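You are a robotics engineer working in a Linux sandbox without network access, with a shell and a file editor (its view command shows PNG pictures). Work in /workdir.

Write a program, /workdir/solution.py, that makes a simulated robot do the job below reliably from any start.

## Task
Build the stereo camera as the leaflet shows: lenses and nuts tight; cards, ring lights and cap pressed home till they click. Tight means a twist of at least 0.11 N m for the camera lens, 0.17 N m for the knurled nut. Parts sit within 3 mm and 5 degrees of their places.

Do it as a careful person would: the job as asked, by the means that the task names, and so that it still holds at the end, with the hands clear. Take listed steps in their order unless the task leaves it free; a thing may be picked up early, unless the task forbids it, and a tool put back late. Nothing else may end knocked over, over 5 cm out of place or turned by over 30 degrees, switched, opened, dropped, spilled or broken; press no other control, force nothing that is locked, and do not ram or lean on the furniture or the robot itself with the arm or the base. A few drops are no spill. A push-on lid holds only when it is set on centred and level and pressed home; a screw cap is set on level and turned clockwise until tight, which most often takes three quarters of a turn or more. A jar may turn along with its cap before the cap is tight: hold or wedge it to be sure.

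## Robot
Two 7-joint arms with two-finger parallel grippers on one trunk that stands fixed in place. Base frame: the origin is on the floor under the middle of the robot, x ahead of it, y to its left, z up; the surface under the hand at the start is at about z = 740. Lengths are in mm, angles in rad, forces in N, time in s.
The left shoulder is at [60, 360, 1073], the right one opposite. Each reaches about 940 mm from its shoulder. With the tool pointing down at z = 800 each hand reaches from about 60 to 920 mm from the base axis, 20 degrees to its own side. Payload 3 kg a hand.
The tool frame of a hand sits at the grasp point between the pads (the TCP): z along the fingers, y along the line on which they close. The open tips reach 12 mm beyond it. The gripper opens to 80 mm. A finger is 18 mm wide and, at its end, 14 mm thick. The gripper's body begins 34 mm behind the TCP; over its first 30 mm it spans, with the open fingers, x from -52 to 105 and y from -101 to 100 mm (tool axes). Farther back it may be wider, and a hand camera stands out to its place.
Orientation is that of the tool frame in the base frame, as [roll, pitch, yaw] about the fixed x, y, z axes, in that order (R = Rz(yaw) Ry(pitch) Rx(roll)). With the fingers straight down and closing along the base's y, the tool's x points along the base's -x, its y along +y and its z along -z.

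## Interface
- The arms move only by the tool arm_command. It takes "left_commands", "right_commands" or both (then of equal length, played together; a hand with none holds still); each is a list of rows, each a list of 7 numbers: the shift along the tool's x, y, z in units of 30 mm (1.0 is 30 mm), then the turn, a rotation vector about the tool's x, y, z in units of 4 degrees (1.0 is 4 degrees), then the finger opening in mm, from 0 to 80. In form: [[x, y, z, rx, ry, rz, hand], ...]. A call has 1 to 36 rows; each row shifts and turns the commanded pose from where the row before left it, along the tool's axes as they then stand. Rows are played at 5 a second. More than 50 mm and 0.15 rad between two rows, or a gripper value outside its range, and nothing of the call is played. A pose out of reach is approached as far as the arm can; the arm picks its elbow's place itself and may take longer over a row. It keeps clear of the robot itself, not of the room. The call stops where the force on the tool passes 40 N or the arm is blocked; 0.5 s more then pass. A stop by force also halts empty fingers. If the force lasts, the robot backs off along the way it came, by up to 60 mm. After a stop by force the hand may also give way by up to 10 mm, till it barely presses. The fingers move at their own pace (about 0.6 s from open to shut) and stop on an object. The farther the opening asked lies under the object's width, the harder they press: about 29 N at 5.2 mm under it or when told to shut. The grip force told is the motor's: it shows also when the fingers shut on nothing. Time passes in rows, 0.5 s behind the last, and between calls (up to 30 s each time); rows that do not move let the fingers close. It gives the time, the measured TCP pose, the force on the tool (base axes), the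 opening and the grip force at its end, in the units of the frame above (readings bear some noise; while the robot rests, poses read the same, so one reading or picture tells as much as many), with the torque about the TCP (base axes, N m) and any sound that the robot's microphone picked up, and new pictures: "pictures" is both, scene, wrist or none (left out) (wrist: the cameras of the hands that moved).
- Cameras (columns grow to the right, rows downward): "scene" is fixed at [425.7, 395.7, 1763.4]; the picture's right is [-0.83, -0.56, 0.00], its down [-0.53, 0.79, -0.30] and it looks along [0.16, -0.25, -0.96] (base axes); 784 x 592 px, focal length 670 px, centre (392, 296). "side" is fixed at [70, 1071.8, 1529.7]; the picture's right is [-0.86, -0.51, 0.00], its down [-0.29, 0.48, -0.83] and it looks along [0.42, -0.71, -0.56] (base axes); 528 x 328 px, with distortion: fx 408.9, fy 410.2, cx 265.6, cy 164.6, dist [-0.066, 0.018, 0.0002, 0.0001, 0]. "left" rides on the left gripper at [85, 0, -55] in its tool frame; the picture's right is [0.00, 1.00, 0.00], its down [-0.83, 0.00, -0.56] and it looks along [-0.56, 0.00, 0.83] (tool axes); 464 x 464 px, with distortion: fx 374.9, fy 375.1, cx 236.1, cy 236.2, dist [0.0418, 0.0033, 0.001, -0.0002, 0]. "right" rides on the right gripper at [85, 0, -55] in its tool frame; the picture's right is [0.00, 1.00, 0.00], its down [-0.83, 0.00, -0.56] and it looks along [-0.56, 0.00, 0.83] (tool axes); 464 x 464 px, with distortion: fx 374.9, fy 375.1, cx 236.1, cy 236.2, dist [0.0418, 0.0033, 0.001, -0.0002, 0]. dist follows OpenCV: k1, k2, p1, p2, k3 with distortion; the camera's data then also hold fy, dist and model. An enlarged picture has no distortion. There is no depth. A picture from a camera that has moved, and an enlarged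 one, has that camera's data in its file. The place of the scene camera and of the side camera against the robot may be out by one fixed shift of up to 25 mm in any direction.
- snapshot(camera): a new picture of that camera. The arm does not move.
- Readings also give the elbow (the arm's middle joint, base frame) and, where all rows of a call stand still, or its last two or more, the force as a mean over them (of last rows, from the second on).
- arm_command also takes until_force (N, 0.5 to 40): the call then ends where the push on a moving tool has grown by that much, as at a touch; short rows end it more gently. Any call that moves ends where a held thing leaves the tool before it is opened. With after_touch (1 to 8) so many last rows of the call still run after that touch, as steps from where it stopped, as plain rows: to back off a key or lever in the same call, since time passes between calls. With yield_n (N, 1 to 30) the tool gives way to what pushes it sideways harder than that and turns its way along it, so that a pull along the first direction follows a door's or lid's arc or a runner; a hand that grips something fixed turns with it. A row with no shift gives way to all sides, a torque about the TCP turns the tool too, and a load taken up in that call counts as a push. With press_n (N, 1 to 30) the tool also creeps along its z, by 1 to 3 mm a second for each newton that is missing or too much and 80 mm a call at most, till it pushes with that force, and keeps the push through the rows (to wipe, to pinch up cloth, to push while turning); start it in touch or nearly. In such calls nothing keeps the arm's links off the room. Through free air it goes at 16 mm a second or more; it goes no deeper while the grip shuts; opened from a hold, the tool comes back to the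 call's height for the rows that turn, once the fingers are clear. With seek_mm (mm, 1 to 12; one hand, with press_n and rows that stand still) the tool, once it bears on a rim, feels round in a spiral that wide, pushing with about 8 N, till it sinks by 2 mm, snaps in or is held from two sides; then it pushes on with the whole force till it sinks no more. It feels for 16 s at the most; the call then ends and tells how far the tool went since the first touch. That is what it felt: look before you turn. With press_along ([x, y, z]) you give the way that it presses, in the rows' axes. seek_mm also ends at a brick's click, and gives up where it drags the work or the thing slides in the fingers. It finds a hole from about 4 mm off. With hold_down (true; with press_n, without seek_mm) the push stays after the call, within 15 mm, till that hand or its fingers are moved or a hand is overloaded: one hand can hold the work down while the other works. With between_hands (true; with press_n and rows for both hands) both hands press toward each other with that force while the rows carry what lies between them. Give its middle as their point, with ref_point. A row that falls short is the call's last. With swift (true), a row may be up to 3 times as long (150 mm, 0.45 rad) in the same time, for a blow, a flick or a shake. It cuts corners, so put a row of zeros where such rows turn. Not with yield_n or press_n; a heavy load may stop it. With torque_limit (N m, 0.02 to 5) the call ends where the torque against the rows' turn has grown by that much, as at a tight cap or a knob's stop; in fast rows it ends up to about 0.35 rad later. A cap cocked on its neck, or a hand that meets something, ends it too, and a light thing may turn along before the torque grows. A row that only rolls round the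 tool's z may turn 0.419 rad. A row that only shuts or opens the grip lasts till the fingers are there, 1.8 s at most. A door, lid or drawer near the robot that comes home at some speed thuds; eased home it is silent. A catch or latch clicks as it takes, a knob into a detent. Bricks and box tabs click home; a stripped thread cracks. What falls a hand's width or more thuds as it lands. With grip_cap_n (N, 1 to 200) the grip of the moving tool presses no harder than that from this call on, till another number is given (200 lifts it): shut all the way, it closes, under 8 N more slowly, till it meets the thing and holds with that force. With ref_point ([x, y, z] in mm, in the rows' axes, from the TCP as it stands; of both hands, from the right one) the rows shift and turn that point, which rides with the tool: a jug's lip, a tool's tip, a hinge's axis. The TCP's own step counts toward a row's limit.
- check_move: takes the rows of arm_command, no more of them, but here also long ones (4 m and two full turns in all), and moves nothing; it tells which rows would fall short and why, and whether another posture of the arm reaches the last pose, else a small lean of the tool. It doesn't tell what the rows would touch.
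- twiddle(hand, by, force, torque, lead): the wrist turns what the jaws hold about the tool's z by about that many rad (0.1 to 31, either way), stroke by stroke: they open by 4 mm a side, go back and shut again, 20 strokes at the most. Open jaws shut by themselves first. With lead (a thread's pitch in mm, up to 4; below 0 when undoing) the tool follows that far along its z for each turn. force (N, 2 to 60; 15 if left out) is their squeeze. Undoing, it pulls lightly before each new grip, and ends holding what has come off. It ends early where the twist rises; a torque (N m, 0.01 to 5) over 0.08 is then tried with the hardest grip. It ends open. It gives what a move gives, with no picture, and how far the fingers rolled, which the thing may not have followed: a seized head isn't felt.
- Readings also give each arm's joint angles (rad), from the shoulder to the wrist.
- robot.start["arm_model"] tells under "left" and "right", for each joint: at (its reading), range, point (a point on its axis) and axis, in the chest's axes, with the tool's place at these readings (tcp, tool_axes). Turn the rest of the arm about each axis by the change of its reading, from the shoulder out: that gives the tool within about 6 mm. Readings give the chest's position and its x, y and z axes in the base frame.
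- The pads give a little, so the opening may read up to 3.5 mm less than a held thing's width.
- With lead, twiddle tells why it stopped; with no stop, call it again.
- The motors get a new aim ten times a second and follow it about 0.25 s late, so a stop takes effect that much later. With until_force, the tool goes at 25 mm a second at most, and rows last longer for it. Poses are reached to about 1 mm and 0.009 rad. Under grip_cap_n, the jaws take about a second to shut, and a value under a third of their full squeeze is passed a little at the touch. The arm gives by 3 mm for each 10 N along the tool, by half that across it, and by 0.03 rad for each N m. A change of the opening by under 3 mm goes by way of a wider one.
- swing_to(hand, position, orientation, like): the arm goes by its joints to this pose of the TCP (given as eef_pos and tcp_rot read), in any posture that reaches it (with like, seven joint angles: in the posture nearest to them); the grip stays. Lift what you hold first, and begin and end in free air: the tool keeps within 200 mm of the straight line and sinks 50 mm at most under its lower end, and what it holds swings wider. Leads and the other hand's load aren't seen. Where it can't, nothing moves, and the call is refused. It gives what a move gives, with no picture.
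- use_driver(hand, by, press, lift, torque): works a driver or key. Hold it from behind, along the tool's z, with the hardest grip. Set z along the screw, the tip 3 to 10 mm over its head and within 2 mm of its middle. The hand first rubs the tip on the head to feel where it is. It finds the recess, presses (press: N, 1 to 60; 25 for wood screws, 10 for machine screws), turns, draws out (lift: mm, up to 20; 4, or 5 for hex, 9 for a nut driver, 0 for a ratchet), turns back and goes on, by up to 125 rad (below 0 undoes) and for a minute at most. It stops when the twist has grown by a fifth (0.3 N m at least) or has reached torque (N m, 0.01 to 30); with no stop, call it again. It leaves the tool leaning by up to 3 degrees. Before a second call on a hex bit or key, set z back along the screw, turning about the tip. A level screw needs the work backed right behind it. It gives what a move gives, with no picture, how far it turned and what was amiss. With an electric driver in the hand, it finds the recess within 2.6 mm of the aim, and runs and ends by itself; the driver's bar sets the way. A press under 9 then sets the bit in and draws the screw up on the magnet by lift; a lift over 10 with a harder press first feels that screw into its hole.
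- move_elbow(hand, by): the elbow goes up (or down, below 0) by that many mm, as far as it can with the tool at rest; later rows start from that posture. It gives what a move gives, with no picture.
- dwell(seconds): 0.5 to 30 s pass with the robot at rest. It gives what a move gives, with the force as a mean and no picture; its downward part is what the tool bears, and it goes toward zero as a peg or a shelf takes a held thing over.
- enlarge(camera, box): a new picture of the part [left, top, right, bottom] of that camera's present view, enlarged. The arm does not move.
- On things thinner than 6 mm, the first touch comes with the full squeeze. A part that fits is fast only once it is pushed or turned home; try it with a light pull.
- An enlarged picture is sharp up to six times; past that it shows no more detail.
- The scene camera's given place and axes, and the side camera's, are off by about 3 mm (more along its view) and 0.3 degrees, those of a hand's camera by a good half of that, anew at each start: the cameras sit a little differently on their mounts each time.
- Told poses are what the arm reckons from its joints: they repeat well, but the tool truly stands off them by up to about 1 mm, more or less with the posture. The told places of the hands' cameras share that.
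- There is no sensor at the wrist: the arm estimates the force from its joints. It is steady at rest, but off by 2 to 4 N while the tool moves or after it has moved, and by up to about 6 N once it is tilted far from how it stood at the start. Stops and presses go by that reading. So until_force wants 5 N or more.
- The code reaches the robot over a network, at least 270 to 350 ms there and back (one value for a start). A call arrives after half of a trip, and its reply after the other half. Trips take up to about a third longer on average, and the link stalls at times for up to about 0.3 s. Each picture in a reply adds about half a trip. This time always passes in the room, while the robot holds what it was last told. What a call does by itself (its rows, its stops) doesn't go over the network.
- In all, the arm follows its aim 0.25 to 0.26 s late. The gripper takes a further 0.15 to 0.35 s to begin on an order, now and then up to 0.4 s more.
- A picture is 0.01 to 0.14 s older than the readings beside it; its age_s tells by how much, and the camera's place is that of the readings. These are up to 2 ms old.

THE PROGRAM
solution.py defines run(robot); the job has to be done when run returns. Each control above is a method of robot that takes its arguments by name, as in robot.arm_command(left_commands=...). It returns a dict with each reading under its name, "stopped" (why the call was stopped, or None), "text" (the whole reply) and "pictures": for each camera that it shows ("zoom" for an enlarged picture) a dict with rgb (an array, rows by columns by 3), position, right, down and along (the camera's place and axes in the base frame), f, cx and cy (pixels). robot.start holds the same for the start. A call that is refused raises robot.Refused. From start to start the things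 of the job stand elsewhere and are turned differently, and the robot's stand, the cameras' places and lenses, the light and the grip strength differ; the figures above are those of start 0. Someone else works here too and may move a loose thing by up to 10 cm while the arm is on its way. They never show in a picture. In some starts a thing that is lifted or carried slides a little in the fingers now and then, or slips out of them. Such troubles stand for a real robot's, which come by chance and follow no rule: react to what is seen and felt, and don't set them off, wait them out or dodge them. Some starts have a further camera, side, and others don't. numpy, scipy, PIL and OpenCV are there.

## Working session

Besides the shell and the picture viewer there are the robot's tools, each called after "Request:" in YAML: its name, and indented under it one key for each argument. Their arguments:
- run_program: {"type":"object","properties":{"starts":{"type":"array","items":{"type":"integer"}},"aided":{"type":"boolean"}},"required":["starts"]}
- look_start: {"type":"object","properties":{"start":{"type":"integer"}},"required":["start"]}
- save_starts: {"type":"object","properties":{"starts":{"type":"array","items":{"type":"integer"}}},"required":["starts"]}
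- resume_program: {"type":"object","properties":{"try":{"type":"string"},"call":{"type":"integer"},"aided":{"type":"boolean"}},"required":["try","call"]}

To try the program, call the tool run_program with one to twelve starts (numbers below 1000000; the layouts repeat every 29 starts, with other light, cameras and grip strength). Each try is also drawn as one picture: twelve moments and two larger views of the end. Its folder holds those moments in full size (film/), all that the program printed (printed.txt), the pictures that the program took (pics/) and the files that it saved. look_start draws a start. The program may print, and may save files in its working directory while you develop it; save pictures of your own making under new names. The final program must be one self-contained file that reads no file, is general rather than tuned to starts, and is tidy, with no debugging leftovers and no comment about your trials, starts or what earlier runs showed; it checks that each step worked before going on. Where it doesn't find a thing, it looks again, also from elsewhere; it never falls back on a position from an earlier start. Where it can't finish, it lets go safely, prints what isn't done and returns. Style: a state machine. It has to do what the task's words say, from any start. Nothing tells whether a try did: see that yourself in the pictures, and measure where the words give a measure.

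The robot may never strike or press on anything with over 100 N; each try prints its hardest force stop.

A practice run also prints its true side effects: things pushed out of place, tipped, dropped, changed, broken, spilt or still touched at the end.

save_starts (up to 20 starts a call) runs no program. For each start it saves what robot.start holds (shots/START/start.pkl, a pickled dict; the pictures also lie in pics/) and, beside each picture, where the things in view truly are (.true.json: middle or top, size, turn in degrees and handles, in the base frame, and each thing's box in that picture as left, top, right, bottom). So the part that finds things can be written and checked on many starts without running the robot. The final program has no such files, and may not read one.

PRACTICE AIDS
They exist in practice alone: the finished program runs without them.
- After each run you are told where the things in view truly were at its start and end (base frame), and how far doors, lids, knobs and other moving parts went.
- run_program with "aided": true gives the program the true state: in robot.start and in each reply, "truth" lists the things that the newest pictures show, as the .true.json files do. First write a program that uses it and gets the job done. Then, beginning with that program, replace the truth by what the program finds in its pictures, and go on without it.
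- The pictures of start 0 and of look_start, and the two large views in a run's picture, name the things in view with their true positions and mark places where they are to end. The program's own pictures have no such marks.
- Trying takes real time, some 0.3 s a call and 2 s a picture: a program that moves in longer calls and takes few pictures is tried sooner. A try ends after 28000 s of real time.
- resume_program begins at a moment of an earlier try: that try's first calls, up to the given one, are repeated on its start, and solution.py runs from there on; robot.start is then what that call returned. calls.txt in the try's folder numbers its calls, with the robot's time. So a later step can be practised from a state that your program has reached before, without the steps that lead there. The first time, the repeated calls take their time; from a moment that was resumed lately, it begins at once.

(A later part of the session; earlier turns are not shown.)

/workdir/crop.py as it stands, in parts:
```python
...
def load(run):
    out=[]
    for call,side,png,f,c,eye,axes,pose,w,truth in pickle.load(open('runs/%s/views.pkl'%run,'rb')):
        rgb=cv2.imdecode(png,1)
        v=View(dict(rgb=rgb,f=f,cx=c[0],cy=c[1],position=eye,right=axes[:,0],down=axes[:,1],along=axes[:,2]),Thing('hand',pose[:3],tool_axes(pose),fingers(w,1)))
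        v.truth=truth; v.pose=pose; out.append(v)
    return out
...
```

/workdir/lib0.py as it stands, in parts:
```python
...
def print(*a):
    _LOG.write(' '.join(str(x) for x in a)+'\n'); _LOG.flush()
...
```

```bash
cd /workdir; cat src/f_build.py
```

```text
# ---------------------------------------------------------------------------------------------
# The state machine
# ---------------------------------------------------------------------------------------------

SEARCH_ORDER = ('hood', 'leaflet', 'green card', 'blue card', 'holder', 'ring light', 'projector',
                'cube', 'filter', 'cap', 'nut', 'lens')
HOLDER_FLOOR = TABLE + 5
CLEAR_HEIGHT = TABLE + 92       # above any loose part
MOST_SETBACKS = 3               # for one step

# Where the hands look from, as [x, y, z, yaw, tilt]: first from the robot's side, then from others.
FIRST_VIEWS = {'left': [(620, 480, 1150, 0, 20), (740, 300, 1100, 0, 0), (620, 180, 1150, 0, 20)],
               'right': [(620, -340, 1150, 0, 20), (740, -160, 1100, 0, 0), (620, -100, 1150, 0, 20)]}
OTHER_VIEWS = {'left': [(720, 620, 1060, 30, 15), (790, 380, 1060, -90, 15), (770, 160, 1060, -90, 15),
                        (520, 200, 1060, -90, 25)],
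               'right': [(720, -400, 1060, -30, 15), (790, -300, 1060, 90, 15), (770, -130, 1060, 90, 15),
                         (520, -150, 1060, 90, 25)]}


class Builder:
    """Works through the leaflet. Each state is a method that returns the next one."""

    def __init__(self, robot):
        self.robot = robot
        self.arms = [Arm(robot, 'left'), Arm(robot, 'right')]
        self.base, self.mounted, self.loose, self.fixtures = None, [], [], {}
        self.tabletop = None
        self.move = None
        self.setbacks, self.failed = 0, []
        self.watchful, self.stale = True, False

    def run(self):
        state = self.survey
        while state:
            try:
                state = state()
            except (Setback, self.robot.Refused) as trouble:
                print(f'Setback: {trouble}')
                self.setbacks += 1
                state = self.recover if self.setbacks <= MOST_SETBACKS + 3 else None
        for kind, _ in STEPS[len(self.mounted):]:
            print(f'Not done: {kind}')

    @property
    def assembly(self):
        return [self.base] + self.mounted if self.base else []

    @property
    def scene(self):
        return self.assembly + self.loose + list(self.fixtures.values())

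    def seat(self):
        """Where the part of the present step belongs, judged from the part that takes it."""
        kind, along = step = STEPS[len(self.mounted)]
        seat = nominal_seat(self.base, step)
        host = self.host(seat)
        seat.position[:2] = host.to_room([0 if host.kind == 'cube' else along, 0, 0])[:2]
        return seat

    def host(self, seat):
        return min((thing for thing in self.assembly if thing.kind == SEATINGS[seat.kind].host),
                   key=lambda thing: np.linalg.norm(thing.position - seat.position))

    # ----- Getting about -----

    def clear_height(self, arm, poses):
        """The least height of the TCP at which hand and load clear everything at these poses."""
        load = [arm.load.outline(10.0)] if arm.load else []
        points = np.vstack([BODY_POINTS, finger_points(round(arm.opening))] + load)
        poses = np.array([at_height(pose, 0) for pose in poses])
        return max(16 - Ground(self.scene).headroom(poses, points, 18).min(),
                   CLEAR_HEIGHT - TABLE - Ground([]).headroom(poses, points, 2).min())

    def travel(self, arm, goal):
        """Takes a hand over everything to a pose, or as far down toward it as is clear."""
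        for other in self.arms:
            if other is not arm:
                self.park(other)
        self.cross(arm, np.array(goal, float))

    def cross(self, arm, goal):
        pace = STEADY if arm.load and arm.load.kind in ('hood', 'base') else SWIFT
        goal = arm.drawn_in([at_height(goal, max(goal[2], self.clear_height(arm, [goal])))])[0]
        start, change = arm.pose, goal - arm.pose
        count = int(max(np.linalg.norm(change[:2]) / pace[0], np.linalg.norm(change[3:]) / pace[1])) + 1
        path = np.linspace(at_height(start, max(start[2], CLEAR_HEIGHT)), goal, 3 * count + 1)
        path[:, 2] = np.maximum(path[:, 2], self.clear_height(arm, arm.drawn_in(path)))
        if path[0, 2] > start[2] + 1:
            arm.to_height(path[0, 2], STEADY).wait()
        for pose in arm.drawn_in(path[3::3]):
            arm.to(pose, (1.4 * pace[0], pace[1] + 0.1) if pace is SWIFT else pace)
        if path[-1, 2] > goal[2] + 1:
            arm.wait().to(goal, STEADY)
        arm.wait().play(swift=pace is SWIFT)
        if np.abs(arm.measured - goal).max() > 3:
            arm.to(goal).wait().play()
        if np.abs(arm.measured - goal).max() > 6:
            raise Setback(f'the {arm.side} arm fell short')

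    def park(self, arm):
        rest = np.array([420, 570 * arm.sign, 1040, 0, 0, 0])
        if np.abs(arm.pose - rest).max() > 10:
            self.cross(arm, rest)

    # ----- Looking -----

    def observe(self, arm):
        """Takes a picture, and notes if it shows something near the hand that is not on the map."""
        view = arm.look()
        if self.watchful:
            survey = Survey([view])
            for thing in self.scene + ([arm.held] if arm.load else []):
                survey.explain(thing, 10.0)
            strange = survey.share(set(HUES) - {'table', 'blue'}, TABLE + 10) > 0.8
            near = np.linalg.norm(GRID - arm.pose[:2], axis=2) < 220
            strange = (strange & near & self.tabletop).astype(np.uint8)
            self.stale |= bool(cv2.erode(strange, np.ones((4, 4), np.uint8)).any())
        return view

    def locate_assembly(self, view, seat, load=()):
        """Fits what is built so far, above all around a seat."""
        scene = self.scene + list(load)
        group = [thing.placed(thing.position, thing.axes) for thing in self.assembly]
        rest = [thing for thing in scene if thing not in self.assembly]
        fit([view], group, rest, on_table(self.base, 4, 1.0), focus=seat.position)
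        rise = slide(Z, 0.7)
        score, count = fit([view], group, rest, on_table(self.base, 1, 0.5) + [rise], False, seat.position)
        if score < 0.45 or count < 60:
            raise Setback('the base is not where it was')
        self.base, self.mounted = group[0], group[1:]
        host = self.host(seat)
        if host is not self.base:
            ways = [slide(X, 0.4), slide(Y, 0.4), swivel(Z, 0.2)]
            fit([view], [host], self.assembly + rest, ways, False, seat.position)

    def measure_load(self, arm, view):
        """Fits the held part, to learn how it lies in the fingers."""
        along, across, _ = turn(Z, arm.pose[3]).T
        firm = [slide(along, 0.8), slide(across, 0.7), slide(Z, 0.4), swivel(across, 0.3)]
        slipped = [slide(along, 4), slide(Z, 5), swivel(across, 6), slide(across, 0.7)]
        tries = []
        for ways, handicap in ((firm, 0.0), (slipped, 0.1)):
            part = arm.held
            ways = ways + ([] if part.looks_round else [swivel(Z, 0.5)])
            tries.append((fit([view], [part], self.scene, ways)[0] - handicap, part))
        score, part = max(tries, key=lambda item: item[0])
        if score > 0.3:
            arm.note_load(part, arm.measured)

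    def search(self, views):
        """Finds the base and all parts still to be fitted. Tells whether none is missing."""
        survey = Survey(views)
        self.tabletop = survey.tabletop if self.tabletop is None else self.tabletop
        wanted = [kind for kind, _ in STEPS[len(self.mounted):]]
        self.loose = []
        if not self.find_assembly(survey):
            return False
        for thing in self.assembly:
            survey.explain(thing)
        for kind in SEARCH_ORDER:
            if kind in ('leaflet', 'holder'):
                self.find_fixture(survey, kind)
                continue
            model = standing(kind, 0, 0, 0, HOLDER_FLOOR if 'card' in kind else TABLE)
            for sure, thing in survey.find(model, wanted.count(kind), self.scene):
                if sure > 0.28:
                    self.loose.append(thing)
                    survey.explain(thing)
        return len(self.loose) == len(wanted)

    def find_assembly(self, survey):
        if self.mounted:
            group = self.assembly
            view = survey.best_view(self.base, self.loose)
            if fit([view], group, [], on_table(self.base, 5, 2))[0] > 0.45:
                return True
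        anchor = next((thing for thing in self.mounted if thing.kind == 'hood'), self.base)
        model = standing(anchor.kind, 0, 0, 0, anchor.position[2]) if anchor else standing('base', 0, 0)
        found = [thing for sure, thing in survey.find(model, 1, []) if sure > 0.4]
        if found and self.mounted:
            twist = swivel(Z, wrap(found[0].yaw - anchor.yaw, SYMMETRY[anchor.kind]))
            twist[:2] = (found[0].position - anchor.position)[:2]
            pivot = anchor.position
            for thing in self.assembly:
                thing.shift(twist, pivot)
        elif found:
            self.base = found[0]
        return bool(found)

    def find_fixture(self, survey, kind):
        """Notes the leaflet, or the holder that the cards stand in."""
        cards = [thing.position[:2] for thing in self.loose if 'card' in thing.kind]
        if kind not in self.fixtures:
            if kind == 'leaflet' and (board := survey.leaflet()):
                self.fixtures[kind] = board
            if kind == 'holder' and len(cards) == 2 and 45 < np.linalg.norm(cards[1] - cards[0]) < 75:
                yaw = np.degrees(np.arctan2(*(cards[1] - cards[0])[::-1]))
                self.fixtures[kind] = standing(kind, *np.mean(cards, 0), yaw)
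        if kind in self.fixtures:
            survey.explain(self.fixtures[kind], 4.0)

    # ----- States -----

    def survey(self):
        views = []
        for places in (FIRST_VIEWS, OTHER_VIEWS):
            for arm in self.arms:
                for place in places[arm.side]:
                    self.travel(arm, [*place, 0])
                    views.append(arm.look())
            if self.search(views):
                break
        self.stale = False
        if not self.base:
            raise Setback('the base is nowhere to be seen')
        return self.calibrate

    def calibrate(self):
        """Each hand looks at the base from three sides to learn how its camera sits."""
        for arm in self.arms[::-1]:
            if arm.mount is None:
                views = []
                for twist in (0, 80, -80):
                    yaw = arm.bearing(self.base.position) + twist
                    self.travel(arm, [*self.base.position[:2], 900, yaw, 0, 0])
                    views.append(self.observe(arm))
                mount, score, misfit = calibrate(views, self.base, self.scene)
                if score < 0.5 or misfit > 0.6:
                    raise Setback('the base is not where it was')
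                arm.mount = mount
        return self.choose

    def choose(self):
        if len(self.mounted) == len(STEPS):
            return self.finish
        if self.stale:
            self.watchful = False
            return self.survey
        others = self.assembly + list(self.fixtures.values())
        planner = Planner(self.arms, self.loose, others, self.tabletop, self.failed)
        self.move = planner.next_move(self.base, self.seat(), not self.mounted)
        if not self.move:
            raise Setback(f'there is no way to fetch a {self.seat().kind}')
        return self.sight if self.move.is_step and self.move.part.kind == 'hood' else self.approach

    def sight(self):
        """The hood hides the base from the hand that holds it, so that hand looks beforehand."""
        arm = self.move.arm
        self.travel(arm, at_height(self.move.place, 900))
        self.locate_assembly(self.observe(arm), self.move.target)
        self.move.target = self.seat()
        return self.approach

    def approach(self):
        move, arm = self.move, self.move.arm
        arm.opening = move.grip.wide
        self.travel(arm, at_height(move.pick, move.pick[2] + (90 if move.part.kind == 'hood' else 60)))
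        view = self.observe(arm)
        part = move.part.placed(move.part.position, move.part.axes)
        others = [thing for thing in self.scene if thing is not move.part]
        score, count = fit([view], [part], others, on_table(part, 4, 2 if part.bounds.half[0] > 100 else 5))
        if score < 0.4 or count < 25:
            raise Setback(f'the {part.kind} is not where it was')
        if self.stale:
            return self.choose
        move.pick = move.grip.pose(part, move.pick[3] + wrap(part.yaw - move.part.yaw), move.pick[4])
        move.part.position, move.part.axes = part.position, part.axes
        return self.grasp

    def grasp(self):
        move, arm = self.move, self.move.arm
        if not arm.reaches([at_height(move.pick, arm.pose[2]), move.pick]):
            self.failed.append((arm, move.pick))
            raise Setback(f'the {move.part.kind} is out of reach this way')
        arm.to_over(move.pick, move.part.middle[2] + move.part.bounds.half[2] + 20 - move.pick[2])
        if arm.to(move.pick, GUARDED).play(until_force=10) and arm.pose[2] > move.pick[2] + 2:
            self.failed.append((arm, move.pick))
            raise Setback(f'the hand met something above the {move.part.kind}')
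        arm.grip(0).wait().play(grip_cap_n=200)
        if not arm.grips(move.grip.width):
            self.failed.append((arm, move.pick))
            raise Setback(f'the fingers missed the {move.part.kind}')
        arm.note_load(move.part, move.pick)
        if move.part is self.base:
            self.base = None
        else:
            self.loose.remove(move.part)
        arm.to_height(arm.pose[2] + 14, (7, 2))
        return self.carry

    def carry(self):
        move, arm = self.move, self.move.arm
        self.travel(arm, move.place)
        self.check_hold(arm)
        view = self.observe(arm)
        self.measure_load(arm, view)
        if move.is_step and arm.load.kind != 'hood':
            self.locate_assembly(view, move.target, [arm.held])
            move.target = self.seat()
        return self.set_down

    def check_hold(self, arm):
        if not arm.grips(self.move.grip.width):
            raise Setback(f'the {arm.load.kind} has left the fingers')

    def set_down(self):
        """Lowers the part by touch, and feels for the opening if it lands on the rim."""
        move, arm = self.move, self.move.arm
        kind = move.part.kind
        seating = SEATINGS[kind] if move.is_step or 'card' in kind else Seating(0, 0, 4)
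        goal = arm.pose_for(move.target, move.place)
        goal[2] += THREADS[kind].travel if move.is_step and kind in THREADS else 0
        arm.clicked = False
        arm.to_over(goal, 70 if kind == 'hood' else seating.depth + 18)
        if not arm.to(at_height(goal, goal[2] + seating.depth + 6), GUARDED).play(until_force=9):
            arm.to(at_height(arm.pose + goal - arm.measured, arm.pose[2] - 2), CREEP)
        for force in (6, 12):
            arm.to_height(goal[2] - 0.3 * force - 3, CREEP).play(until_force=force)
            if arm.pose[2] - goal[2] < seating.entered:
                break
        else:
            if move.is_step:
                arm.wait(3).play(press_n=9, seek_mm=3)
        self.check_hold(arm)
        if arm.measured[2] - goal[2] > seating.entered + (1.5 if kind in THREADS else 0):
            raise Setback(f'the {kind} does not go in')
        if move.is_step and kind in THREADS:
            return self.start_thread
        return self.press if move.is_step and seating.clicks else self.release

    def press(self):
        arm = self.move.arm
        home = arm.pose_for(self.move.target, arm.pose)[2]
        arm.load = None
        arm.to_height(home - 8, CREEP).play(until_force=18)
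        return self.release

    def start_thread(self):
        """Turns the part under a light push, swaying a little so that it finds the thread."""
        arm, thread = self.move.arm, THREADS[self.move.part.kind]
        start, centre = arm.pose, arm.held.position
        for index, angle in enumerate(np.linspace(0, thread.stroke, 7)[1:]):
            sway = 0.8 * (index < 5) * np.array([np.cos(2.2 * index), np.sin(2.2 * index), 0, 0, 0, 0])
            arm.to(turned_about(start, centre, -angle) + sway, (5, 8))
        arm.play(press_n=4)
        self.check_hold(arm)
        self.move.target.position[:2], arm.load = arm.held.position[:2], None
        return self.ratchet if thread.tilt else self.spin

    def spin(self):
        """Screws a part home with the wrist alone."""
        arm, thread = self.move.arm, THREADS[self.move.part.kind]
        for _ in range(3):
            if arm.twiddle(by=12, force=15, torque=thread.torque, lead=thread.pitch):
                return self.release
        raise Setback(f'the {self.move.part.kind} does not get tight')

    def ratchet(self):
        """Screws a part home in short strokes of a leaning hand, which clears the hood."""
        move, arm = self.move, self.move.arm
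        thread = THREADS[move.part.kind]
        end = at_height(arm.pose, move.grip.pose(move.target, 0, thread.tilt)[2] + thread.travel - 1)

        def swing(angles):
            for angle in angles:
                arm.to(turned_about(end, move.target.position, angle), (30, 21))

        back = np.linspace(0, thread.stroke, 5)
        arm.grip(move.grip.loose).to(end).play()
        for _ in range(int(360 * thread.travel / thread.pitch / thread.stroke / 3)):
            for _ in range(3):
                swing(back[1:])
                arm.grip(move.grip.width - 3.4)
                swing(back[-2::-1])
                arm.wait().grip(move.grip.loose)
            arm.play(swift=True)
        firm_stops = 0
        for _ in range(14):
            swing(back[1:])
            arm.wait().play(swift=True)
            arm.grip(0).wait().play(grip_cap_n=31)
            if not arm.grips(move.grip.width):
                break
            swing(np.linspace(thread.stroke, 0, 20)[1:])
            stopped = arm.wait().play(torque_limit=thread.torque)
            firm_stops += stopped and arm.pose[3] - end[3] > 0.3 * thread.stroke
            arm.grip(move.grip.loose).play()
            if firm_stops == 2:
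                return self.release
            back = np.linspace(arm.pose[3] - end[3], thread.stroke, 5)
        raise Setback(f'the {move.part.kind} does not get tight')

    def release(self):
        move, arm = self.move, self.move.arm
        part = arm.held if arm.load else move.target
        arm.grip(max(move.grip.loose, arm.opening)).wait()
        arm.load = None
        arm.to_height(arm.pose[2] + 24, (8, 2))
        if move.is_step:
            return self.push_home if SEATINGS[part.kind].clicks and not arm.clicked else self.inspect
        part = standing(part.kind, *part.position[:2], part.yaw, move.target.position[2])
        if part.kind == 'base':
            self.base = part
        else:
            self.loose.append(part)
        self.cross(arm, arm.pose)
        return self.choose

    def push_home(self):
        """Presses on a part with the fingertips, where the grip was too weak to make it click."""
        move, arm = self.move, self.move.arm
        top = move.target.outline()[:, 2].max()
        touch = np.r_[move.target.position[:2], top + 12, arm.pose[3], move.place[4], 0]
        arm.to_height(top + 35).grip(move.grip.width - 24).to(at_height(touch, top + 35)).play()
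        arm.to_height(touch[2] - 12, CREEP).play(until_force=30)
        arm.to_height(top + 35, (8, 2))
        return self.inspect

    def inspect(self):
        """Looks whether the part sits where it should."""
        move, arm = self.move, self.move.arm
        self.loose.append(move.target)
        self.cross(arm, at_height(move.place, move.place[2] + (95 if move.part.kind == 'hood' else 60)))
        view = self.observe(arm)
        self.loose.remove(move.target)
        if move.part.kind != 'hood':
            self.locate_assembly(view, move.target, [move.target])
        part = self.seat()
        _, across, _ = turn(Z, arm.pose[3]).T
        score, _ = fit([view], [part], self.scene, [slide(Z, 3), slide(across, 1)])
        gap = part.position[2] - self.seat().position[2]
        if score < 0.4 or abs(gap) > 2.2:
            raise Setback(f'the {part.kind} does not sit in its place')
        self.mounted.append(self.seat())
        self.setbacks, self.failed, self.watchful = 0, [], True
        return self.choose

    def recover(self):
        """Tries again with what is still held, or puts it back and looks the table over."""
        move = self.move
        for arm in self.arms:
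            arm.rows, arm.pose = [], arm.measured
            if arm.load and arm.grips(move.grip.width) and self.setbacks <= MOST_SETBACKS:
                arm.to_height(arm.pose[2] + 15, (5, 2))
                if self.setbacks % 3 == 0 or arm.load.kind == 'hood':
                    self.move = Move(arm, move.grip, move.part, move.pick, move.part, move.pick, 0, False)
                    self.stale = True
                return self.carry
            arm.load = None
            if arm.opening < arm.reading('grip_width') + 4:
                arm.grip(arm.reading('grip_width') + 8).wait()
            arm.to_height(max(arm.pose[2], self.clear_height(arm, [arm.pose])), (15, 2)).play()
        return self.survey if self.setbacks <= MOST_SETBACKS else self.finish

    def finish(self):
        for arm in self.arms:
            self.park(arm)


def run(robot):
    Builder(robot).run()
```

```bash
cd /workdir; ls runs | tail -15; for d in runs/017*; do echo "$d: $(grep -c '== grasp' $d/log.txt) lifts; $(grep '!!' $d/log.txt | cut -c1-70 | tr '\n' '|')"; done; cat dev.py crop.py exp_head.py mont.py | head -150
```

```text
016_start29
016_start58
016_start87
017_start0
017_start1
017_start10
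017_start11
017_start12
017_start2
017_start3
017_start4
017_start5
017_start6
017_start8
017_start9
runs/017_start0: 0 lifts; !! calibrate Setback the base is not where it was |!! calibrate Setback the base is not where it was |!! calibrate Setback the base is not where it was |!! calibrate Setback the right arm fell short |
runs/017_start1: 6 lifts; !! carry Setback the projector has left the fingers |!! carry Setback the cube has left the fingers |!! approach Setback the cube is not where it was |!! approach Setback the cube is not where it was |!! approach Setback the cube is not where it was |
runs/017_start10: 16 lifts; !! inspect Setback the cap does not sit in its place |!! choose Setback there is no way to fetch a cap |
runs/017_start11: 7 lifts; !! inspect Setback the left arm fell short |!! survey Setback the left arm fell short |!! survey Setback the left arm fell short |!! survey Setback the left arm fell short |!! finish Setback the left arm fell short |!! finish Setback the left arm fell short |!! finish Setback the left arm fell short |
runs/017_start12: 4 lifts; !! grasp Setback the fingers missed the projector |!! carry Setback the projector has left the fingers |!! approach Setback the projector is not where it was |!! approach Setback the projector is not where it was |
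runs/017_start2: 6 lifts; !! approach Setback the cube is not where it was |!! inspect Setback the left arm fell short |!! survey Setback the left arm fell short |!! survey Setback the left arm fell short |!! survey Setback the left arm fell short |!! finish Setback the left arm fell short |!! finish Setback the left arm fell short |!! finish Setback the left arm fell short |
runs/017_start3: 6 lifts; !! inspect Setback the left arm fell short |!! survey Setback the left arm fell short |!! survey Setback the left arm fell short |!! survey Setback the left arm fell short |!! finish Setback the left arm fell short |!! finish Setback the left arm fell short |!! finish Setback the left arm fell short |
runs/017_start4: 6 lifts; !! inspect Setback the left arm fell short |!! survey Setback the left arm fell short |!! survey Setback the left arm fell short |!! survey Setback the left arm fell short |!! finish Setback the left arm fell short |!! finish Setback the left arm fell short |!! finish Setback the left arm fell short |
runs/017_start5: 8 lifts; !! inspect Setback the lens does not sit in its place |!! carry Setback the base is not where it was |!! carry Setback the base is not where it was |!! carry Setback the base is not where it was |
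runs/017_start6: 0 lifts; 
runs/017_start8: 2 lifts; !! carry Setback the blue card has left the fingers |!! choose Setback there is no way to fetch a blue card |
runs/017_start9: 9 lifts; !! carry Setback the green card has left the fingers |!! carry Setback the lens has left the fingers |!! inspect Setback the left arm fell short |!! survey Setback the left arm fell short |!! survey Setback the left arm fell short |!! finish Setback the left arm fell short |!! finish Setback the left arm fell short |!! finish Setback the left arm fell short |
import pickle,sys,glob,time
import numpy as np,cv2
from mont import mont
for f in sorted(glob.glob('/workdir/src/[a-y]_*.py')): exec(compile(open(f).read(),f,'exec'))
NAME={'camera base':'base','camera cube':'cube','pattern projector':'projector','camera hood':'hood','lens filter':'filter','image card':'green card','power card':'blue card','camera lens':'lens','knurled nut':'nut','ring light':'ring light','projector cap':'cap'}
def from_truth(t): return standing(NAME[t['name']],t['centre'][0],t['centre'][1],t['yaw'],t['foot_top_z'][0])
def R5(q): return Rotation.from_euler('ZXY',[q[3],0,180+q[4]],degrees=True).as_matrix()
def dataset(s):
    d=pickle.load(open('/workdir/runs/009_start%s/data.pkl'%s,'rb'))
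    things=[from_truth(t) for t in d['truth'].values()]
    return things,[(tag,h,View(p,Thing('hand',np.array(q[:3]),R5(q),fingers(80,1)+HAND_BODY[:1]))) for tag,h,q,p in d['pics']]
def overlay(view,groups,scene,k=1,text=''):
    im=cv2.resize(view.rgb[:,:,::-1],None,fx=k,fy=k,interpolation=cv2.INTER_CUBIC)
    for g in groups:
        e=Edges(view,g if isinstance(g,list) else [g],scene,3.0)
        if not len(e.points): continue
        o,w=e.nearest(1.5*e.tolerance); px=view.project(e.points)[0]
        for p,a,b in zip(px,o,w):
            cv2.circle(im,tuple(np.rint(((p+.5)*k-.5)*16).astype(int)),16,(0,255,0) if b>.5 and abs(a)<1.3*e.tolerance else (255,0,255),-1,cv2.LINE_AA,4)
    cv2.putText(im,text,(4,18),0,.55,(0,255,255),2); return im
from dev import *
def load(run):
    out=[]
    for call,side,png,f,c,eye,axes,pose,w,truth in pickle.load(open('runs/%s/views.pkl'%run,'rb')):
        rgb=cv2.imdecode(png,1)
        v=View(dict(rgb=rgb,f=f,cx=c[0],cy=c[1],position=eye,right=axes[:,0],down=axes[:,1],along=axes[:,2]),Thing('hand',pose[:3],tool_axes(pose),fingers(w,1)))
        v.truth=truth; v.pose=pose; out.append(v)
    return out
def crop(v,thing,scene=(),r=70,k=3,mark=True):
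    im=overlay(v,[thing] if mark else [],list(scene),k); p=v.project(thing.middle)[0]*k
    return cv2.getRectSubPix(im,(2*r*k,2*r*k),tuple(map(float,p)))
if __name__=='__main__':
    V=load('015_start0')
    T={39:(571.88,480.21,740),40:(628.19,-80.23,829.65),41:(627.16,-76.84,740),42:(550.18,39.44,835.82)}
    mont([crop(V[i],standing('nut',p[0],p[1],0,p[2]),mark=m,r=60) for m in (0,1) for i,p in T.items()],'v/m.png',4,0.9)
import numpy as np, cv2, pickle
from scipy.spatial.transform import Rotation as Rot
LOG=open('log.txt','w')
def log(*a): LOG.write(' '.join(str(x) for x in a)+'\n'); LOG.flush()
def down(yaw=0,tilt=0):
    return Rot.from_euler('z',yaw,degrees=True).as_matrix()@np.diag([-1.,1,-1])@Rot.from_euler('y',tilt,degrees=True).as_matrix()
BASE=np.array([559,181.]); BY=88.8
def U(u): return BASE+u*np.array([np.cos(np.radians(BY)),np.sin(np.radians(BY))])
class Arm:
    def __init__(s,robot,h):
        s.r=robot; s.h=h; s.q=np.array([*robot.start[h+'_eef_pos'],0,0.]); s.g=80; s.rows=[]
    def to(s,x=None,y=None,z=None,yaw=None,tilt=None,step=48,turn=8.4,g=None):
        if g is not None: s.g=g
        q=np.array([a if b is None else b for a,b in zip(s.q,(x,y,z,yaw,tilt))]); a=s.q
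        n=max(1,int(np.ceil(max(np.linalg.norm((q-a)[:3])/step,np.linalg.norm((q-a)[3:])/turn))))
        for i in range(n):
            p0=a+(q-a)*i/n; p1=a+(q-a)*(i+1)/n; R0=down(*p0[3:]); R1=down(*p1[3:])
            s.rows.append([*map(float,R0.T@(p1[:3]-p0[:3])/30),*map(float,Rot.from_matrix(R0.T@R1).as_rotvec(degrees=True)/4),s.g])
        s.q=q; return s
    def hold(s,n=1,g=None):
        if g is not None: s.g=g
        s.rows+=[[0,0,0,0,0,0,s.g]]*n; return s
    def run(s,tag='',**kw):
        rows,s.rows=s.rows,[]
        while len(rows)>36:
            s.r.arm_command(**{s.h+'_commands':rows[:36]},swift=kw.get('swift',False)); rows=rows[36:]
        if 'press_n' in kw: kw['press_along']=[float(v) for v in down(*s.q[3:]).T@[0,0,-1.]]
        r=s.r.arm_command(**{s.h+'_commands':rows},**kw); s.show(tag,r,len(rows))
        if r['stopped'] or 'press_n' in kw:
            s.q[2]=r[s.h+'_eef_pos'][2]
            if r['stopped'] and 'until_force' not in kw: s.q[3]=s.yaw(r)
        return r
    def yaw(s,r):
        y=Rot.from_euler('xyz',r[s.h+'_tcp_rot']).as_matrix()[:,1]; a=np.degrees(np.arctan2(-y[0],y[1])); return (a-s.q[3]+180)%360-180+s.q[3]
    def show(s,tag,r,n=0):
        h=s.h; log(tag,n,'t',r['t'],r[h+'_eef_pos'],round(s.yaw(r),1),'F',r.get(h+'_mean force',r[h+'_wrist_force']),'T',r[h+'_wrist_torque'],'w',r[h+'_grip_width'],r[h+'_grip_force'],'q567',r[h+'_joint angles'][4:],
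          [l[:130] for l in r['text'].split('\n') if not l.startswith(('left_','right_','chest','t:','left joints','right joints'))])
    def tr(s,*names,cam=None):
        r=s.r.snapshot(camera=cam or s.h)
        log('    truth',[(t['name'][-6:],t['centre'],t['yaw'],t['tilt'],t['foot_top_z'][0]) for t in r['truth'] if any(n in t['name'] for n in names) and np.linalg.norm(np.array(t['centre'][:2])-s.q[:2])<170])
    def torque(s,n=8):
        T=[s.r.dwell(seconds=0.5)[s.h+'_wrist_torque'][2] for i in range(n)]; log('    Tz',np.round(np.mean(T),3),np.round(np.std(T),3))
    def pick(s,xy,z,yaw,w,tilt=0,up=880):
        s.to(z=max(s.q[2],up),step=80).to(*xy,up,yaw,tilt,step=80,turn=18,g=w).to(z=z+25,step=80).run('over',swift=True)
        s.to(z=z,step=12).hold().hold(1,0).to(z=z+10).to(z=up).run('picked')
    def above(s,xy,z,yaw,tilt=0):
        s.to(*xy,None,yaw,tilt,step=70,turn=16).to(z=z).hold().run('above',swift=True)
    def rel(s,w,up=890):
        s.hold(1,w).to(z=up).run('released')
def where(A,name,xy):
    r=A.r.snapshot(camera=A.h)
    c=[t for t in r['truth'] if name in t['name']]
    t=min(c,key=lambda t:np.linalg.norm(np.array(t['centre'][:2])-xy)); return np.array(t['centre'][:2],float)
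def pick2(A,name,xy,z,yaw,w,tilt=0,up=880):
    A.to(z=max(A.q[2],up),step=80).to(*xy,up+10,yaw,0,step=80,turn=18,g=w).run('look',swift=True)
    p=where(A,name,np.array(xy)); A.pick(p,z,yaw,w,tilt,up)
def short(A,r,*names):
    h=A.h
    log('   ',r['t'],'yaw',round(A.yaw(r),1),'z',r[h+'_eef_pos'][2],'Tz',r[h+'_wrist_torque'][2],'F',r[h+'_wrist_force'],'w',r[h+'_grip_width'],r[h+'_grip_force'],
      [(t['name'][-4:],t['centre'],t['yaw']) for t in r.get('truth',[]) if any(n in t['name'] for n in names) and np.linalg.norm(np.array(t['centre'][:2])-A.q[:2])<(170 if 'base' in t['name'] else 20)],[l for l in r['text'].split('\n') if 'heard' in l or 'stopped' in l])
def quiet(A,*names,**kw):
    rows,A.rows=A.rows,[]
    r=A.r.arm_command(**{A.h+'_commands':rows},pictures='wrist',**kw); short(A,r,*names); return r
import sys, cv2, numpy as np
def mont(files, out, cols, scale=1.0, label=True):
    ims=[]
    for f in files:
        im=cv2.imread(f) if isinstance(f,str) else f
        im=cv2.resize(im,None,fx=scale,fy=scale,interpolation=cv2.INTER_AREA if scale<1 else cv2.INTER_CUBIC)
        if label and isinstance(f,str): cv2.putText(im,'/'.join(f.split('/')[-3:]).replace('/pics',''),(3,12),0,0.4,(0,0,255),1)
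        ims.append(im)
    h=max(i.shape[0] for i in ims); w=max(i.shape[1] for i in ims)
    rows=(len(ims)+cols-1)//cols
    M=np.zeros((rows*h,cols*w,3),np.uint8)
    for k,im in enumerate(ims):
        M[k//cols*h:k//cols*h+im.shape[0],k%cols*w:k%cols*w+im.shape[1]]=im
    cv2.imwrite(out,M)
if __name__=='__main__':
    mont(sys.argv[4:],sys.argv[1],int(sys.argv[2]),float(sys.argv[3]))
```

```bash
cd /workdir; python - <<'E'
import pickle
v=pickle.load(open('runs/017_start3/views.pkl','rb'))
t=v[-1][-1]
for x in t[:30]: print(x)
E
cat fake.py | head -80
```

```text
{'name': 'camera base', 'centre': [589.0, 196.0, 752.0], 'size': [320.0, 75.0, 25.0], 'yaw': -96.0, 'tilt': 0, 'foot_top_z': [740.0, 765.0]}
{'name': 'camera cube', 'centre': [581.0, 122.0, 771.0], 'size': [30.0, 30.0, 38.0], 'yaw': 175.0, 'tilt': 0, 'foot_top_z': [752.0, 790.0]}
{'name': 'camera cube', 'centre': [597.0, 271.0, 771.0], 'size': [30.0, 30.0, 38.0], 'yaw': 84.0, 'tilt': 0, 'foot_top_z': [752.0, 790.0]}
{'name': 'pattern projector', 'centre': [589.0, 196.0, 783.0], 'size': [24.0, 34.0, 62.0], 'yaw': -96.0, 'tilt': 0, 'foot_top_z': [752.0, 814.0]}
{'name': 'camera hood', 'centre': [843.0, 155.0, 782.0], 'size': [310.0, 54.0, 84.0], 'yaw': 85.0, 'tilt': 0, 'foot_top_z': [740.0, 824.0]}
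{'name': 'lens filter', 'centre': [730.0, 53.0, 747.0], 'size': [34.0, 34.0, 14.0], 'yaw': 167.0, 'tilt': 0, 'foot_top_z': [740.0, 754.0]}
{'name': 'lens filter', 'centre': [764.0, 169.0, 747.0], 'size': [34.0, 34.0, 14.0], 'yaw': -10.0, 'tilt': 0, 'foot_top_z': [740.0, 754.0]}
{'name': 'image card', 'centre': [593.0, 234.0, 776.0], 'size': [10.0, 38.0, 48.0], 'yaw': -96.0, 'tilt': 0, 'foot_top_z': [752.0, 800.0]}
{'name': 'power card', 'centre': [585.0, 159.0, 776.0], 'size': [10.0, 38.0, 48.0], 'yaw': -96.0, 'tilt': 0, 'foot_top_z': [752.0, 800.0]}
{'name': 'camera lens', 'centre': [598.0, 270.0, 847.0], 'size': [30.0, 30.0, 31.0], 'yaw': -45.0, 'tilt': 1, 'foot_top_z': [832.0, 863.0]}
{'name': 'camera lens', 'centre': [545.0, -132.0, 755.0], 'size': [30.0, 30.0, 31.0], 'yaw': -147.0, 'tilt': 0, 'foot_top_z': [740.0, 771.0]}
{'name': 'knurled nut', 'centre': [617.0, 564.0, 748.0], 'size': [25.0, 25.0, 16.0], 'yaw': 39.0, 'tilt': 0, 'foot_top_z': [740.0, 756.0]}
{'name': 'ring light', 'centre': [488.0, 155.0, 749.0], 'size': [54.0, 54.0, 18.0], 'yaw': -101.0, 'tilt': 0, 'foot_top_z': [740.0, 758.0]}
{'name': 'knurled nut', 'centre': [684.0, 357.0, 748.0], 'size': [25.0, 25.0, 16.0], 'yaw': -124.0, 'tilt': 0, 'foot_top_z': [740.0, 756.0]}
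{'name': 'ring light', 'centre': [478.0, 19.0, 749.0], 'size': [54.0, 54.0, 18.0], 'yaw': -121.0, 'tilt': 0, 'foot_top_z': [740.0, 758.0]}
{'name': 'projector cap', 'centre': [640.0, -150.0, 747.0], 'size': [30.0, 30.0, 15.0], 'yaw': -90.0, 'tilt': 0, 'foot_top_z': [740.0, 755.0]}
"""Offline stand-in for the robot: kinematics, crude contact, own renderer. Smoke tests only."""
import sys,os,pickle,json,glob,runpy,numpy as np,cv2
from scipy.spatial.transform import Rotation
os.makedirs('/tmp/fk%s'%sys.argv[1],exist_ok=True); os.chdir('/tmp/fk%s'%sys.argv[1])
M=runpy.run_path('/workdir/solution.py'); globals().update({k:v for k,v in M.items() if not k.startswith('__')})
class Robot:
    class Refused(Exception): pass
    def __init__(s,n,events=''):
        T={}
        for f in glob.glob(f'/workdir/shots/{n}/pics/*.true.json'):
            for t in json.load(open(f))['things']: T[(t['name'],tuple(t['centre']))]=t
        s.things=[standing(NAME[t['name']],*t['centre'][:2],t['yaw'],t['foot_top_z'][0]) for t in T.values()]
        hood=s.get('hood')
        s.fixed=[standing('holder',*np.mean([t.position[:2] for t in s.things if 'card' in t.kind],0),90),
                 leaflet_board((max(925,hood.position[0]+95,*[t.position[0]+80 for t in s.things if abs(t.position[1]-hood.position[1])<230]),hood.position[1]),0,410)]
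        s.start=pickle.load(open('/workdir/shots/0/start.pkl','rb')); s.t=0; s.events=events.split(','); s.seated=[]
        s.p={h:np.array(s.start[h+'_eef_pos']) for h in('left','right')}; s.R={h:tool_axes(np.zeros(6)) for h in s.p}
        s.w={h:80. for h in s.p}; s.held={h:None for h in s.p}; s.tz=0; s.picks=0
    def get(s,k): return [t for t in s.things if t.kind==k][0]
    def support(s,t):
        b=s.get('base')
        for st in STEPS:
            if st[0]==t.kind and t is not b:
                q=nominal_seat(b,st)
                if np.linalg.norm(q.position[:2]-t.position[:2])<2: return q.position[2]+(THREADS[t.kind].travel if t.kind in THREADS else 0),True
        if 'card' in t.kind and s.fixed[0].distance(np.array([[*t.position[:2],742]]))[0]<0: return 745,False
        g=Ground([o for o in s.things+s.fixed if o is not t]); return g.heights[g.cells(t.outline())].max(),False
    def q7(s,h):
        sh=np.array([60,360 if h=='left' else -360]); b=np.degrees(np.arctan2(*(s.p[h][:2]-sh)[::-1]))
        y=pose_from(s.p[h],s.R[h],b-(45 if h=='left' else -45))[3]; return float(np.radians(b-y))
    def twiddle(s,hand,**k):
        t=s.held[hand]; s.t+=40; t.position[2]=TABLE+SEATINGS[t.kind].height; s.held[hand]=None; s.w[hand]=45
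        r=s.reply('stopped: the twist at the wrist rose to the torque asked for'); r['fingers rolled']=1; r['strokes']=1; return r
    def reply(s,stopped=None,text=''):
        r={'stopped':stopped,'text':text,'t':round(s.t,1)}
        for h in s.p:
            r.update({h+'_eef_pos':s.p[h].round(1).tolist(),h+'_tcp_rot':Rotation.from_matrix(s.R[h]).as_euler('xyz').round(3).tolist(),h+'_grip_width':s.w[h],h+'_grip_force':25*bool(s.held[h]),h+'_joint angles':[0]*6+[s.q7(h)],h+'_wrist_force':[0,0,0],h+'_wrist_torque':[0,0,s.tz]})
        return r
    def arm_command(s,left_commands=None,right_commands=None,swift=False,**k):
        h='left' if left_commands else 'right'; rows=left_commands or right_commands; s.t+=.9
        assert len(rows)<=36 and not(swift and 'press_n' in k); json.dumps([rows,k])
        for r in rows:
            d,a=np.linalg.norm(r[:3])*30,np.radians(np.linalg.norm(r[3:6])*4); m=3 if swift else 1
            if d>50*m or a>.15*m: raise AssertionError('row too long %s'%r)
        for r in rows:
            s.t+=.2; p0,R0=s.p[h],s.R[h]; s.p[h]=p0+R0@np.array(r[:3])*30; s.R[h]=R0@Rotation.from_rotvec(np.array(r[3:6])*4,degrees=True).as_matrix()
            t=s.held[h]
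            if t and r[6]>s.w[h]:
                s.held[h]=None; s.tz=0
                if t not in s.seated:
                    t.position[2],ok=s.support(t)
                    if ok: s.seated.append(t)
                t=None
            if not t:
                for o in s.things:
                    for g in GRIPS[o.kind]:
                        e=(o.position+[0,0,g.tips+13]-s.p[h])
                        if np.linalg.norm(e[:2])<6 and abs(e[2])<(9 if o.kind=='nut' else 4) and r[6]<g.width<=s.w[h]:
                            s.held[h]=o; s.w[h]=g.width; s.picks+=o not in s.seated; s.t+=.6
                if not s.held[h]: s.w[h]=r[6]
                for ev in s.events:
                    if ev.startswith('move:'):
                        o=s.get(ev[5:])
                        if np.linalg.norm(o.middle-s.p[h])<200: o.position=o.position+[-20,-75,0]; s.events.remove(ev); log('FAKE moved',ev)
            elif t in s.seated:
                if t.kind in THREADS:
                    t.spun=getattr(t,'spun',0)-Rotation.from_matrix(s.R[h]@R0.T).as_rotvec(degrees=True)[2]; th=THREADS[t.kind]
                    deg=360*th.travel/th.pitch; t.position[2]=TABLE+SEATINGS[t.kind].height+th.travel*max(0,1-t.spun/deg)
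                    if t.spun>deg and 'torque_limit' in k: return s.reply('the torque grew by the amount asked')
            else:
                D=s.R[h]@R0.T; t.position=s.p[h]+D@(t.position-p0); t.axes=D@t.axes
                if 'drop:%d'%s.picks in s.events and t.position[2]>790:
                    s.events.remove('drop:%d'%s.picks); t.position[2]=s.support(t)[0]; s.held[h]=None; s.w[h]=0; log('FAKE dropped'); return s.reply('the held thing left the tool')
                if s.p[h][2]<p0[2]-.01:
                    z,ok=s.support(t)
                    if t.position[2]<z:
                        s.p[h][2]+=z-t.position[2]; t.position[2]=z
                        return s.reply('force asked','heard: snap' if ok and k.get('until_force',0)>12 else '')
        return s.reply()
    def check_move(s,**k): return {'text':'fine'}
```

```bash
cd /workdir; cat t6.py | head -60; grep -n "mount\|!!\|look" runs/017_start0/log.txt | head -20; grep -h "fell short\|at its end" runs/017_start0/log.txt | cut -c1-400 | head -5; cat runs/017_start0/calls.txt | tail -5
```

```text
"""edge score benchmark on recorded views"""
from crop import *
import sys
def cases():
    rng=np.random.default_rng(0); out=[]
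    for run in ['017_start%d'%s for s in (0,2,3,4,5,10,11)]+['015_start0','015_start2']:
        V=load(run)
        for i,v in enumerate(V):
            if v.pose[2]>960 or not v.truth or rng.random()>.45: continue
            T=[from_truth(t) for t in v.truth if t['tilt']<3 and t['name'] in NAME]
            for t in T:
                p,d=v.project(t.middle)
                if d<230 and v.inside(p,50) and v.render(p[None],T)[1][0]>d-45: out.append((run,i,v,t,T,rng.normal(size=3)))
    return out
def bench(C,tag):
    R={}
    for run,i,v,t,T,n in C:
        rest=[o for o in T if o is not t]
        a=t.placed(t.position+[2*n[0],2*n[1],0],t.axes); s,c=fit([v],[a],rest,on_table(a,4,3))
        if c<30: continue
        u=unit(np.r_[n[:2],0]); b=t.placed(t.position+u*(45+10*abs(n[2])),t.axes); f,c2=fit([v],[b],rest,on_table(b,4,3))
        R.setdefault(t.kind.split()[-1],[]).append((s,f if c2>30 else 0,np.linalg.norm((a.position-t.position)[:2])))
    print(tag)
    for k,r in R.items():
        r=np.array(r); print('  %-9s n%3d true min %.2f p10 %.2f med %.2f | false med %.2f p90 %.2f max %.2f | err med %.2f max %.1f'%(k,len(r),r[:,0].min(),*np.percentile(r[:,0],[10,50]),*np.percentile(r[:,1],[50,90,100]),np.median(r[:,2]),r[:,2].max()))
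if __name__=='__main__':
    C=cases(); print(len(C)); bench(C,'now')
    def steps(cap):
        def f(view,path,change):
            change=change*np.minimum(1,cap/np.maximum(np.linalg.norm(change,axis=1,keepdims=True),1e-3))
            return old(view,path,change)
        return staticmethod(f)
    old=Edges._steps
    for cap in (1.5,0.9):
        Edges._steps=steps(cap); bench(C,'cap %s'%cap)
4:   look 0 [619.8, 479.6, 1150.0, -0.01, 19.88, 0.09]
6:   look 1 [739.7, 299.8, 1100.6, -0.32, 0.0, 0.21]
8:   look 2 [620.0, 180.2, 1150.1, 0.08, 19.82, 0.19]
11:   look 3 [620.3, -340.0, 1150.2, 0.05, 19.82, -0.19]
13:   look 4 [740.2, -160.0, 1099.8, -0.09, 0.0, 0.09]
15:   look 5 [620.5, -99.6, 1149.6, -0.05, 19.88, 0.03]
19:   look 6 [559.9, 179.8, 899.3, 47.19, 0.11, -0.09]
21:   look 7 [559.2, 179.7, 900.1, 127.34, 0.11, 0.21]
23:   look 8 [559.7, 180.1, 900.0, -32.92, 0.29, 0.03]
24:!! calibrate Setback the base is not where it was 
31:   look 9 [620.7, 479.7, 1150.7, -0.24, 19.88, 0.09]
33:   look 10 [740.4, 299.4, 1100.2, -0.09, 0.11, 0.09]
35:   look 11 [619.7, 179.7, 1151.2, 0.06, 19.82, 0.09]
38:   look 12 [619.6, -339.1, 1151.2, -0.06, 19.71, -0.09]
40:   look 13 [739.5, -159.3, 1100.6, -0.09, -0.29, -0.09]
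42:   look 14 [619.5, -99.4, 1150.1, 0.12, 19.6, -0.09]
46:   look 15 [559.4, 179.3, 898.7, 47.48, 0.11, -0.32]
48:   look 16 [560.3, 179.7, 899.0, 127.4, 0.4, 0.02]
50:   look 17 [559.3, 179.8, 899.5, -32.81, -0.11, -0.03]
51:!! calibrate Setback the base is not where it was 
   . 82 140.9 r 6  [597.8, 2.8, 1055.3] F [-2.2, 0.9, -1.1] Tz 0.02 w 80.0 0.0 ['right hand out of reach, approached as far as the arm can: row 2 (row 2: joint 1 at its end (1 is at the shoulder); short by 11.0 mm and 0.035 rad)']
   . 83 142.2 r 7  [597.2, 3.9, 1054.5] F [-2.6, 0.9, -0.5] Tz 0.08 w 80.0 0.1 ['right hand out of reach, approached as far as the arm can: row 1 (row 1: joint 1 at its end (1 is at the shoulder); short by 38.0 mm and 0.087 rad)']
!! calibrate Setback the right arm fell short 
82 140.9 s arm_command
83 142.2 s arm_command
84 144.3 s arm_command
85 146.0 s arm_command
86 149.2 s arm_command
```

```bash
cd /workdir; git status 2>/dev/null | head -3; ls; du -sh runs; df -h . | tail -1
```

```text
__pycache__
build.sh
collect1.py
crop.py
dev.py
exp2.py
exp3.py
exp_common.py
exp_head.py
fake.py
leaf.py
lib0.py
lib1.py
meas.py
mont.py
pics
runs
short.sh
shots
solution.py
src
start0
t1.py
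t2.py
t3.py
t4.py
t5.py
t6.py
tab.py
v
viewdata.py
viewsurvey.py
why.sh
1.2G	runs
/dev/vda        252G  2.7G   79G   4% /
```

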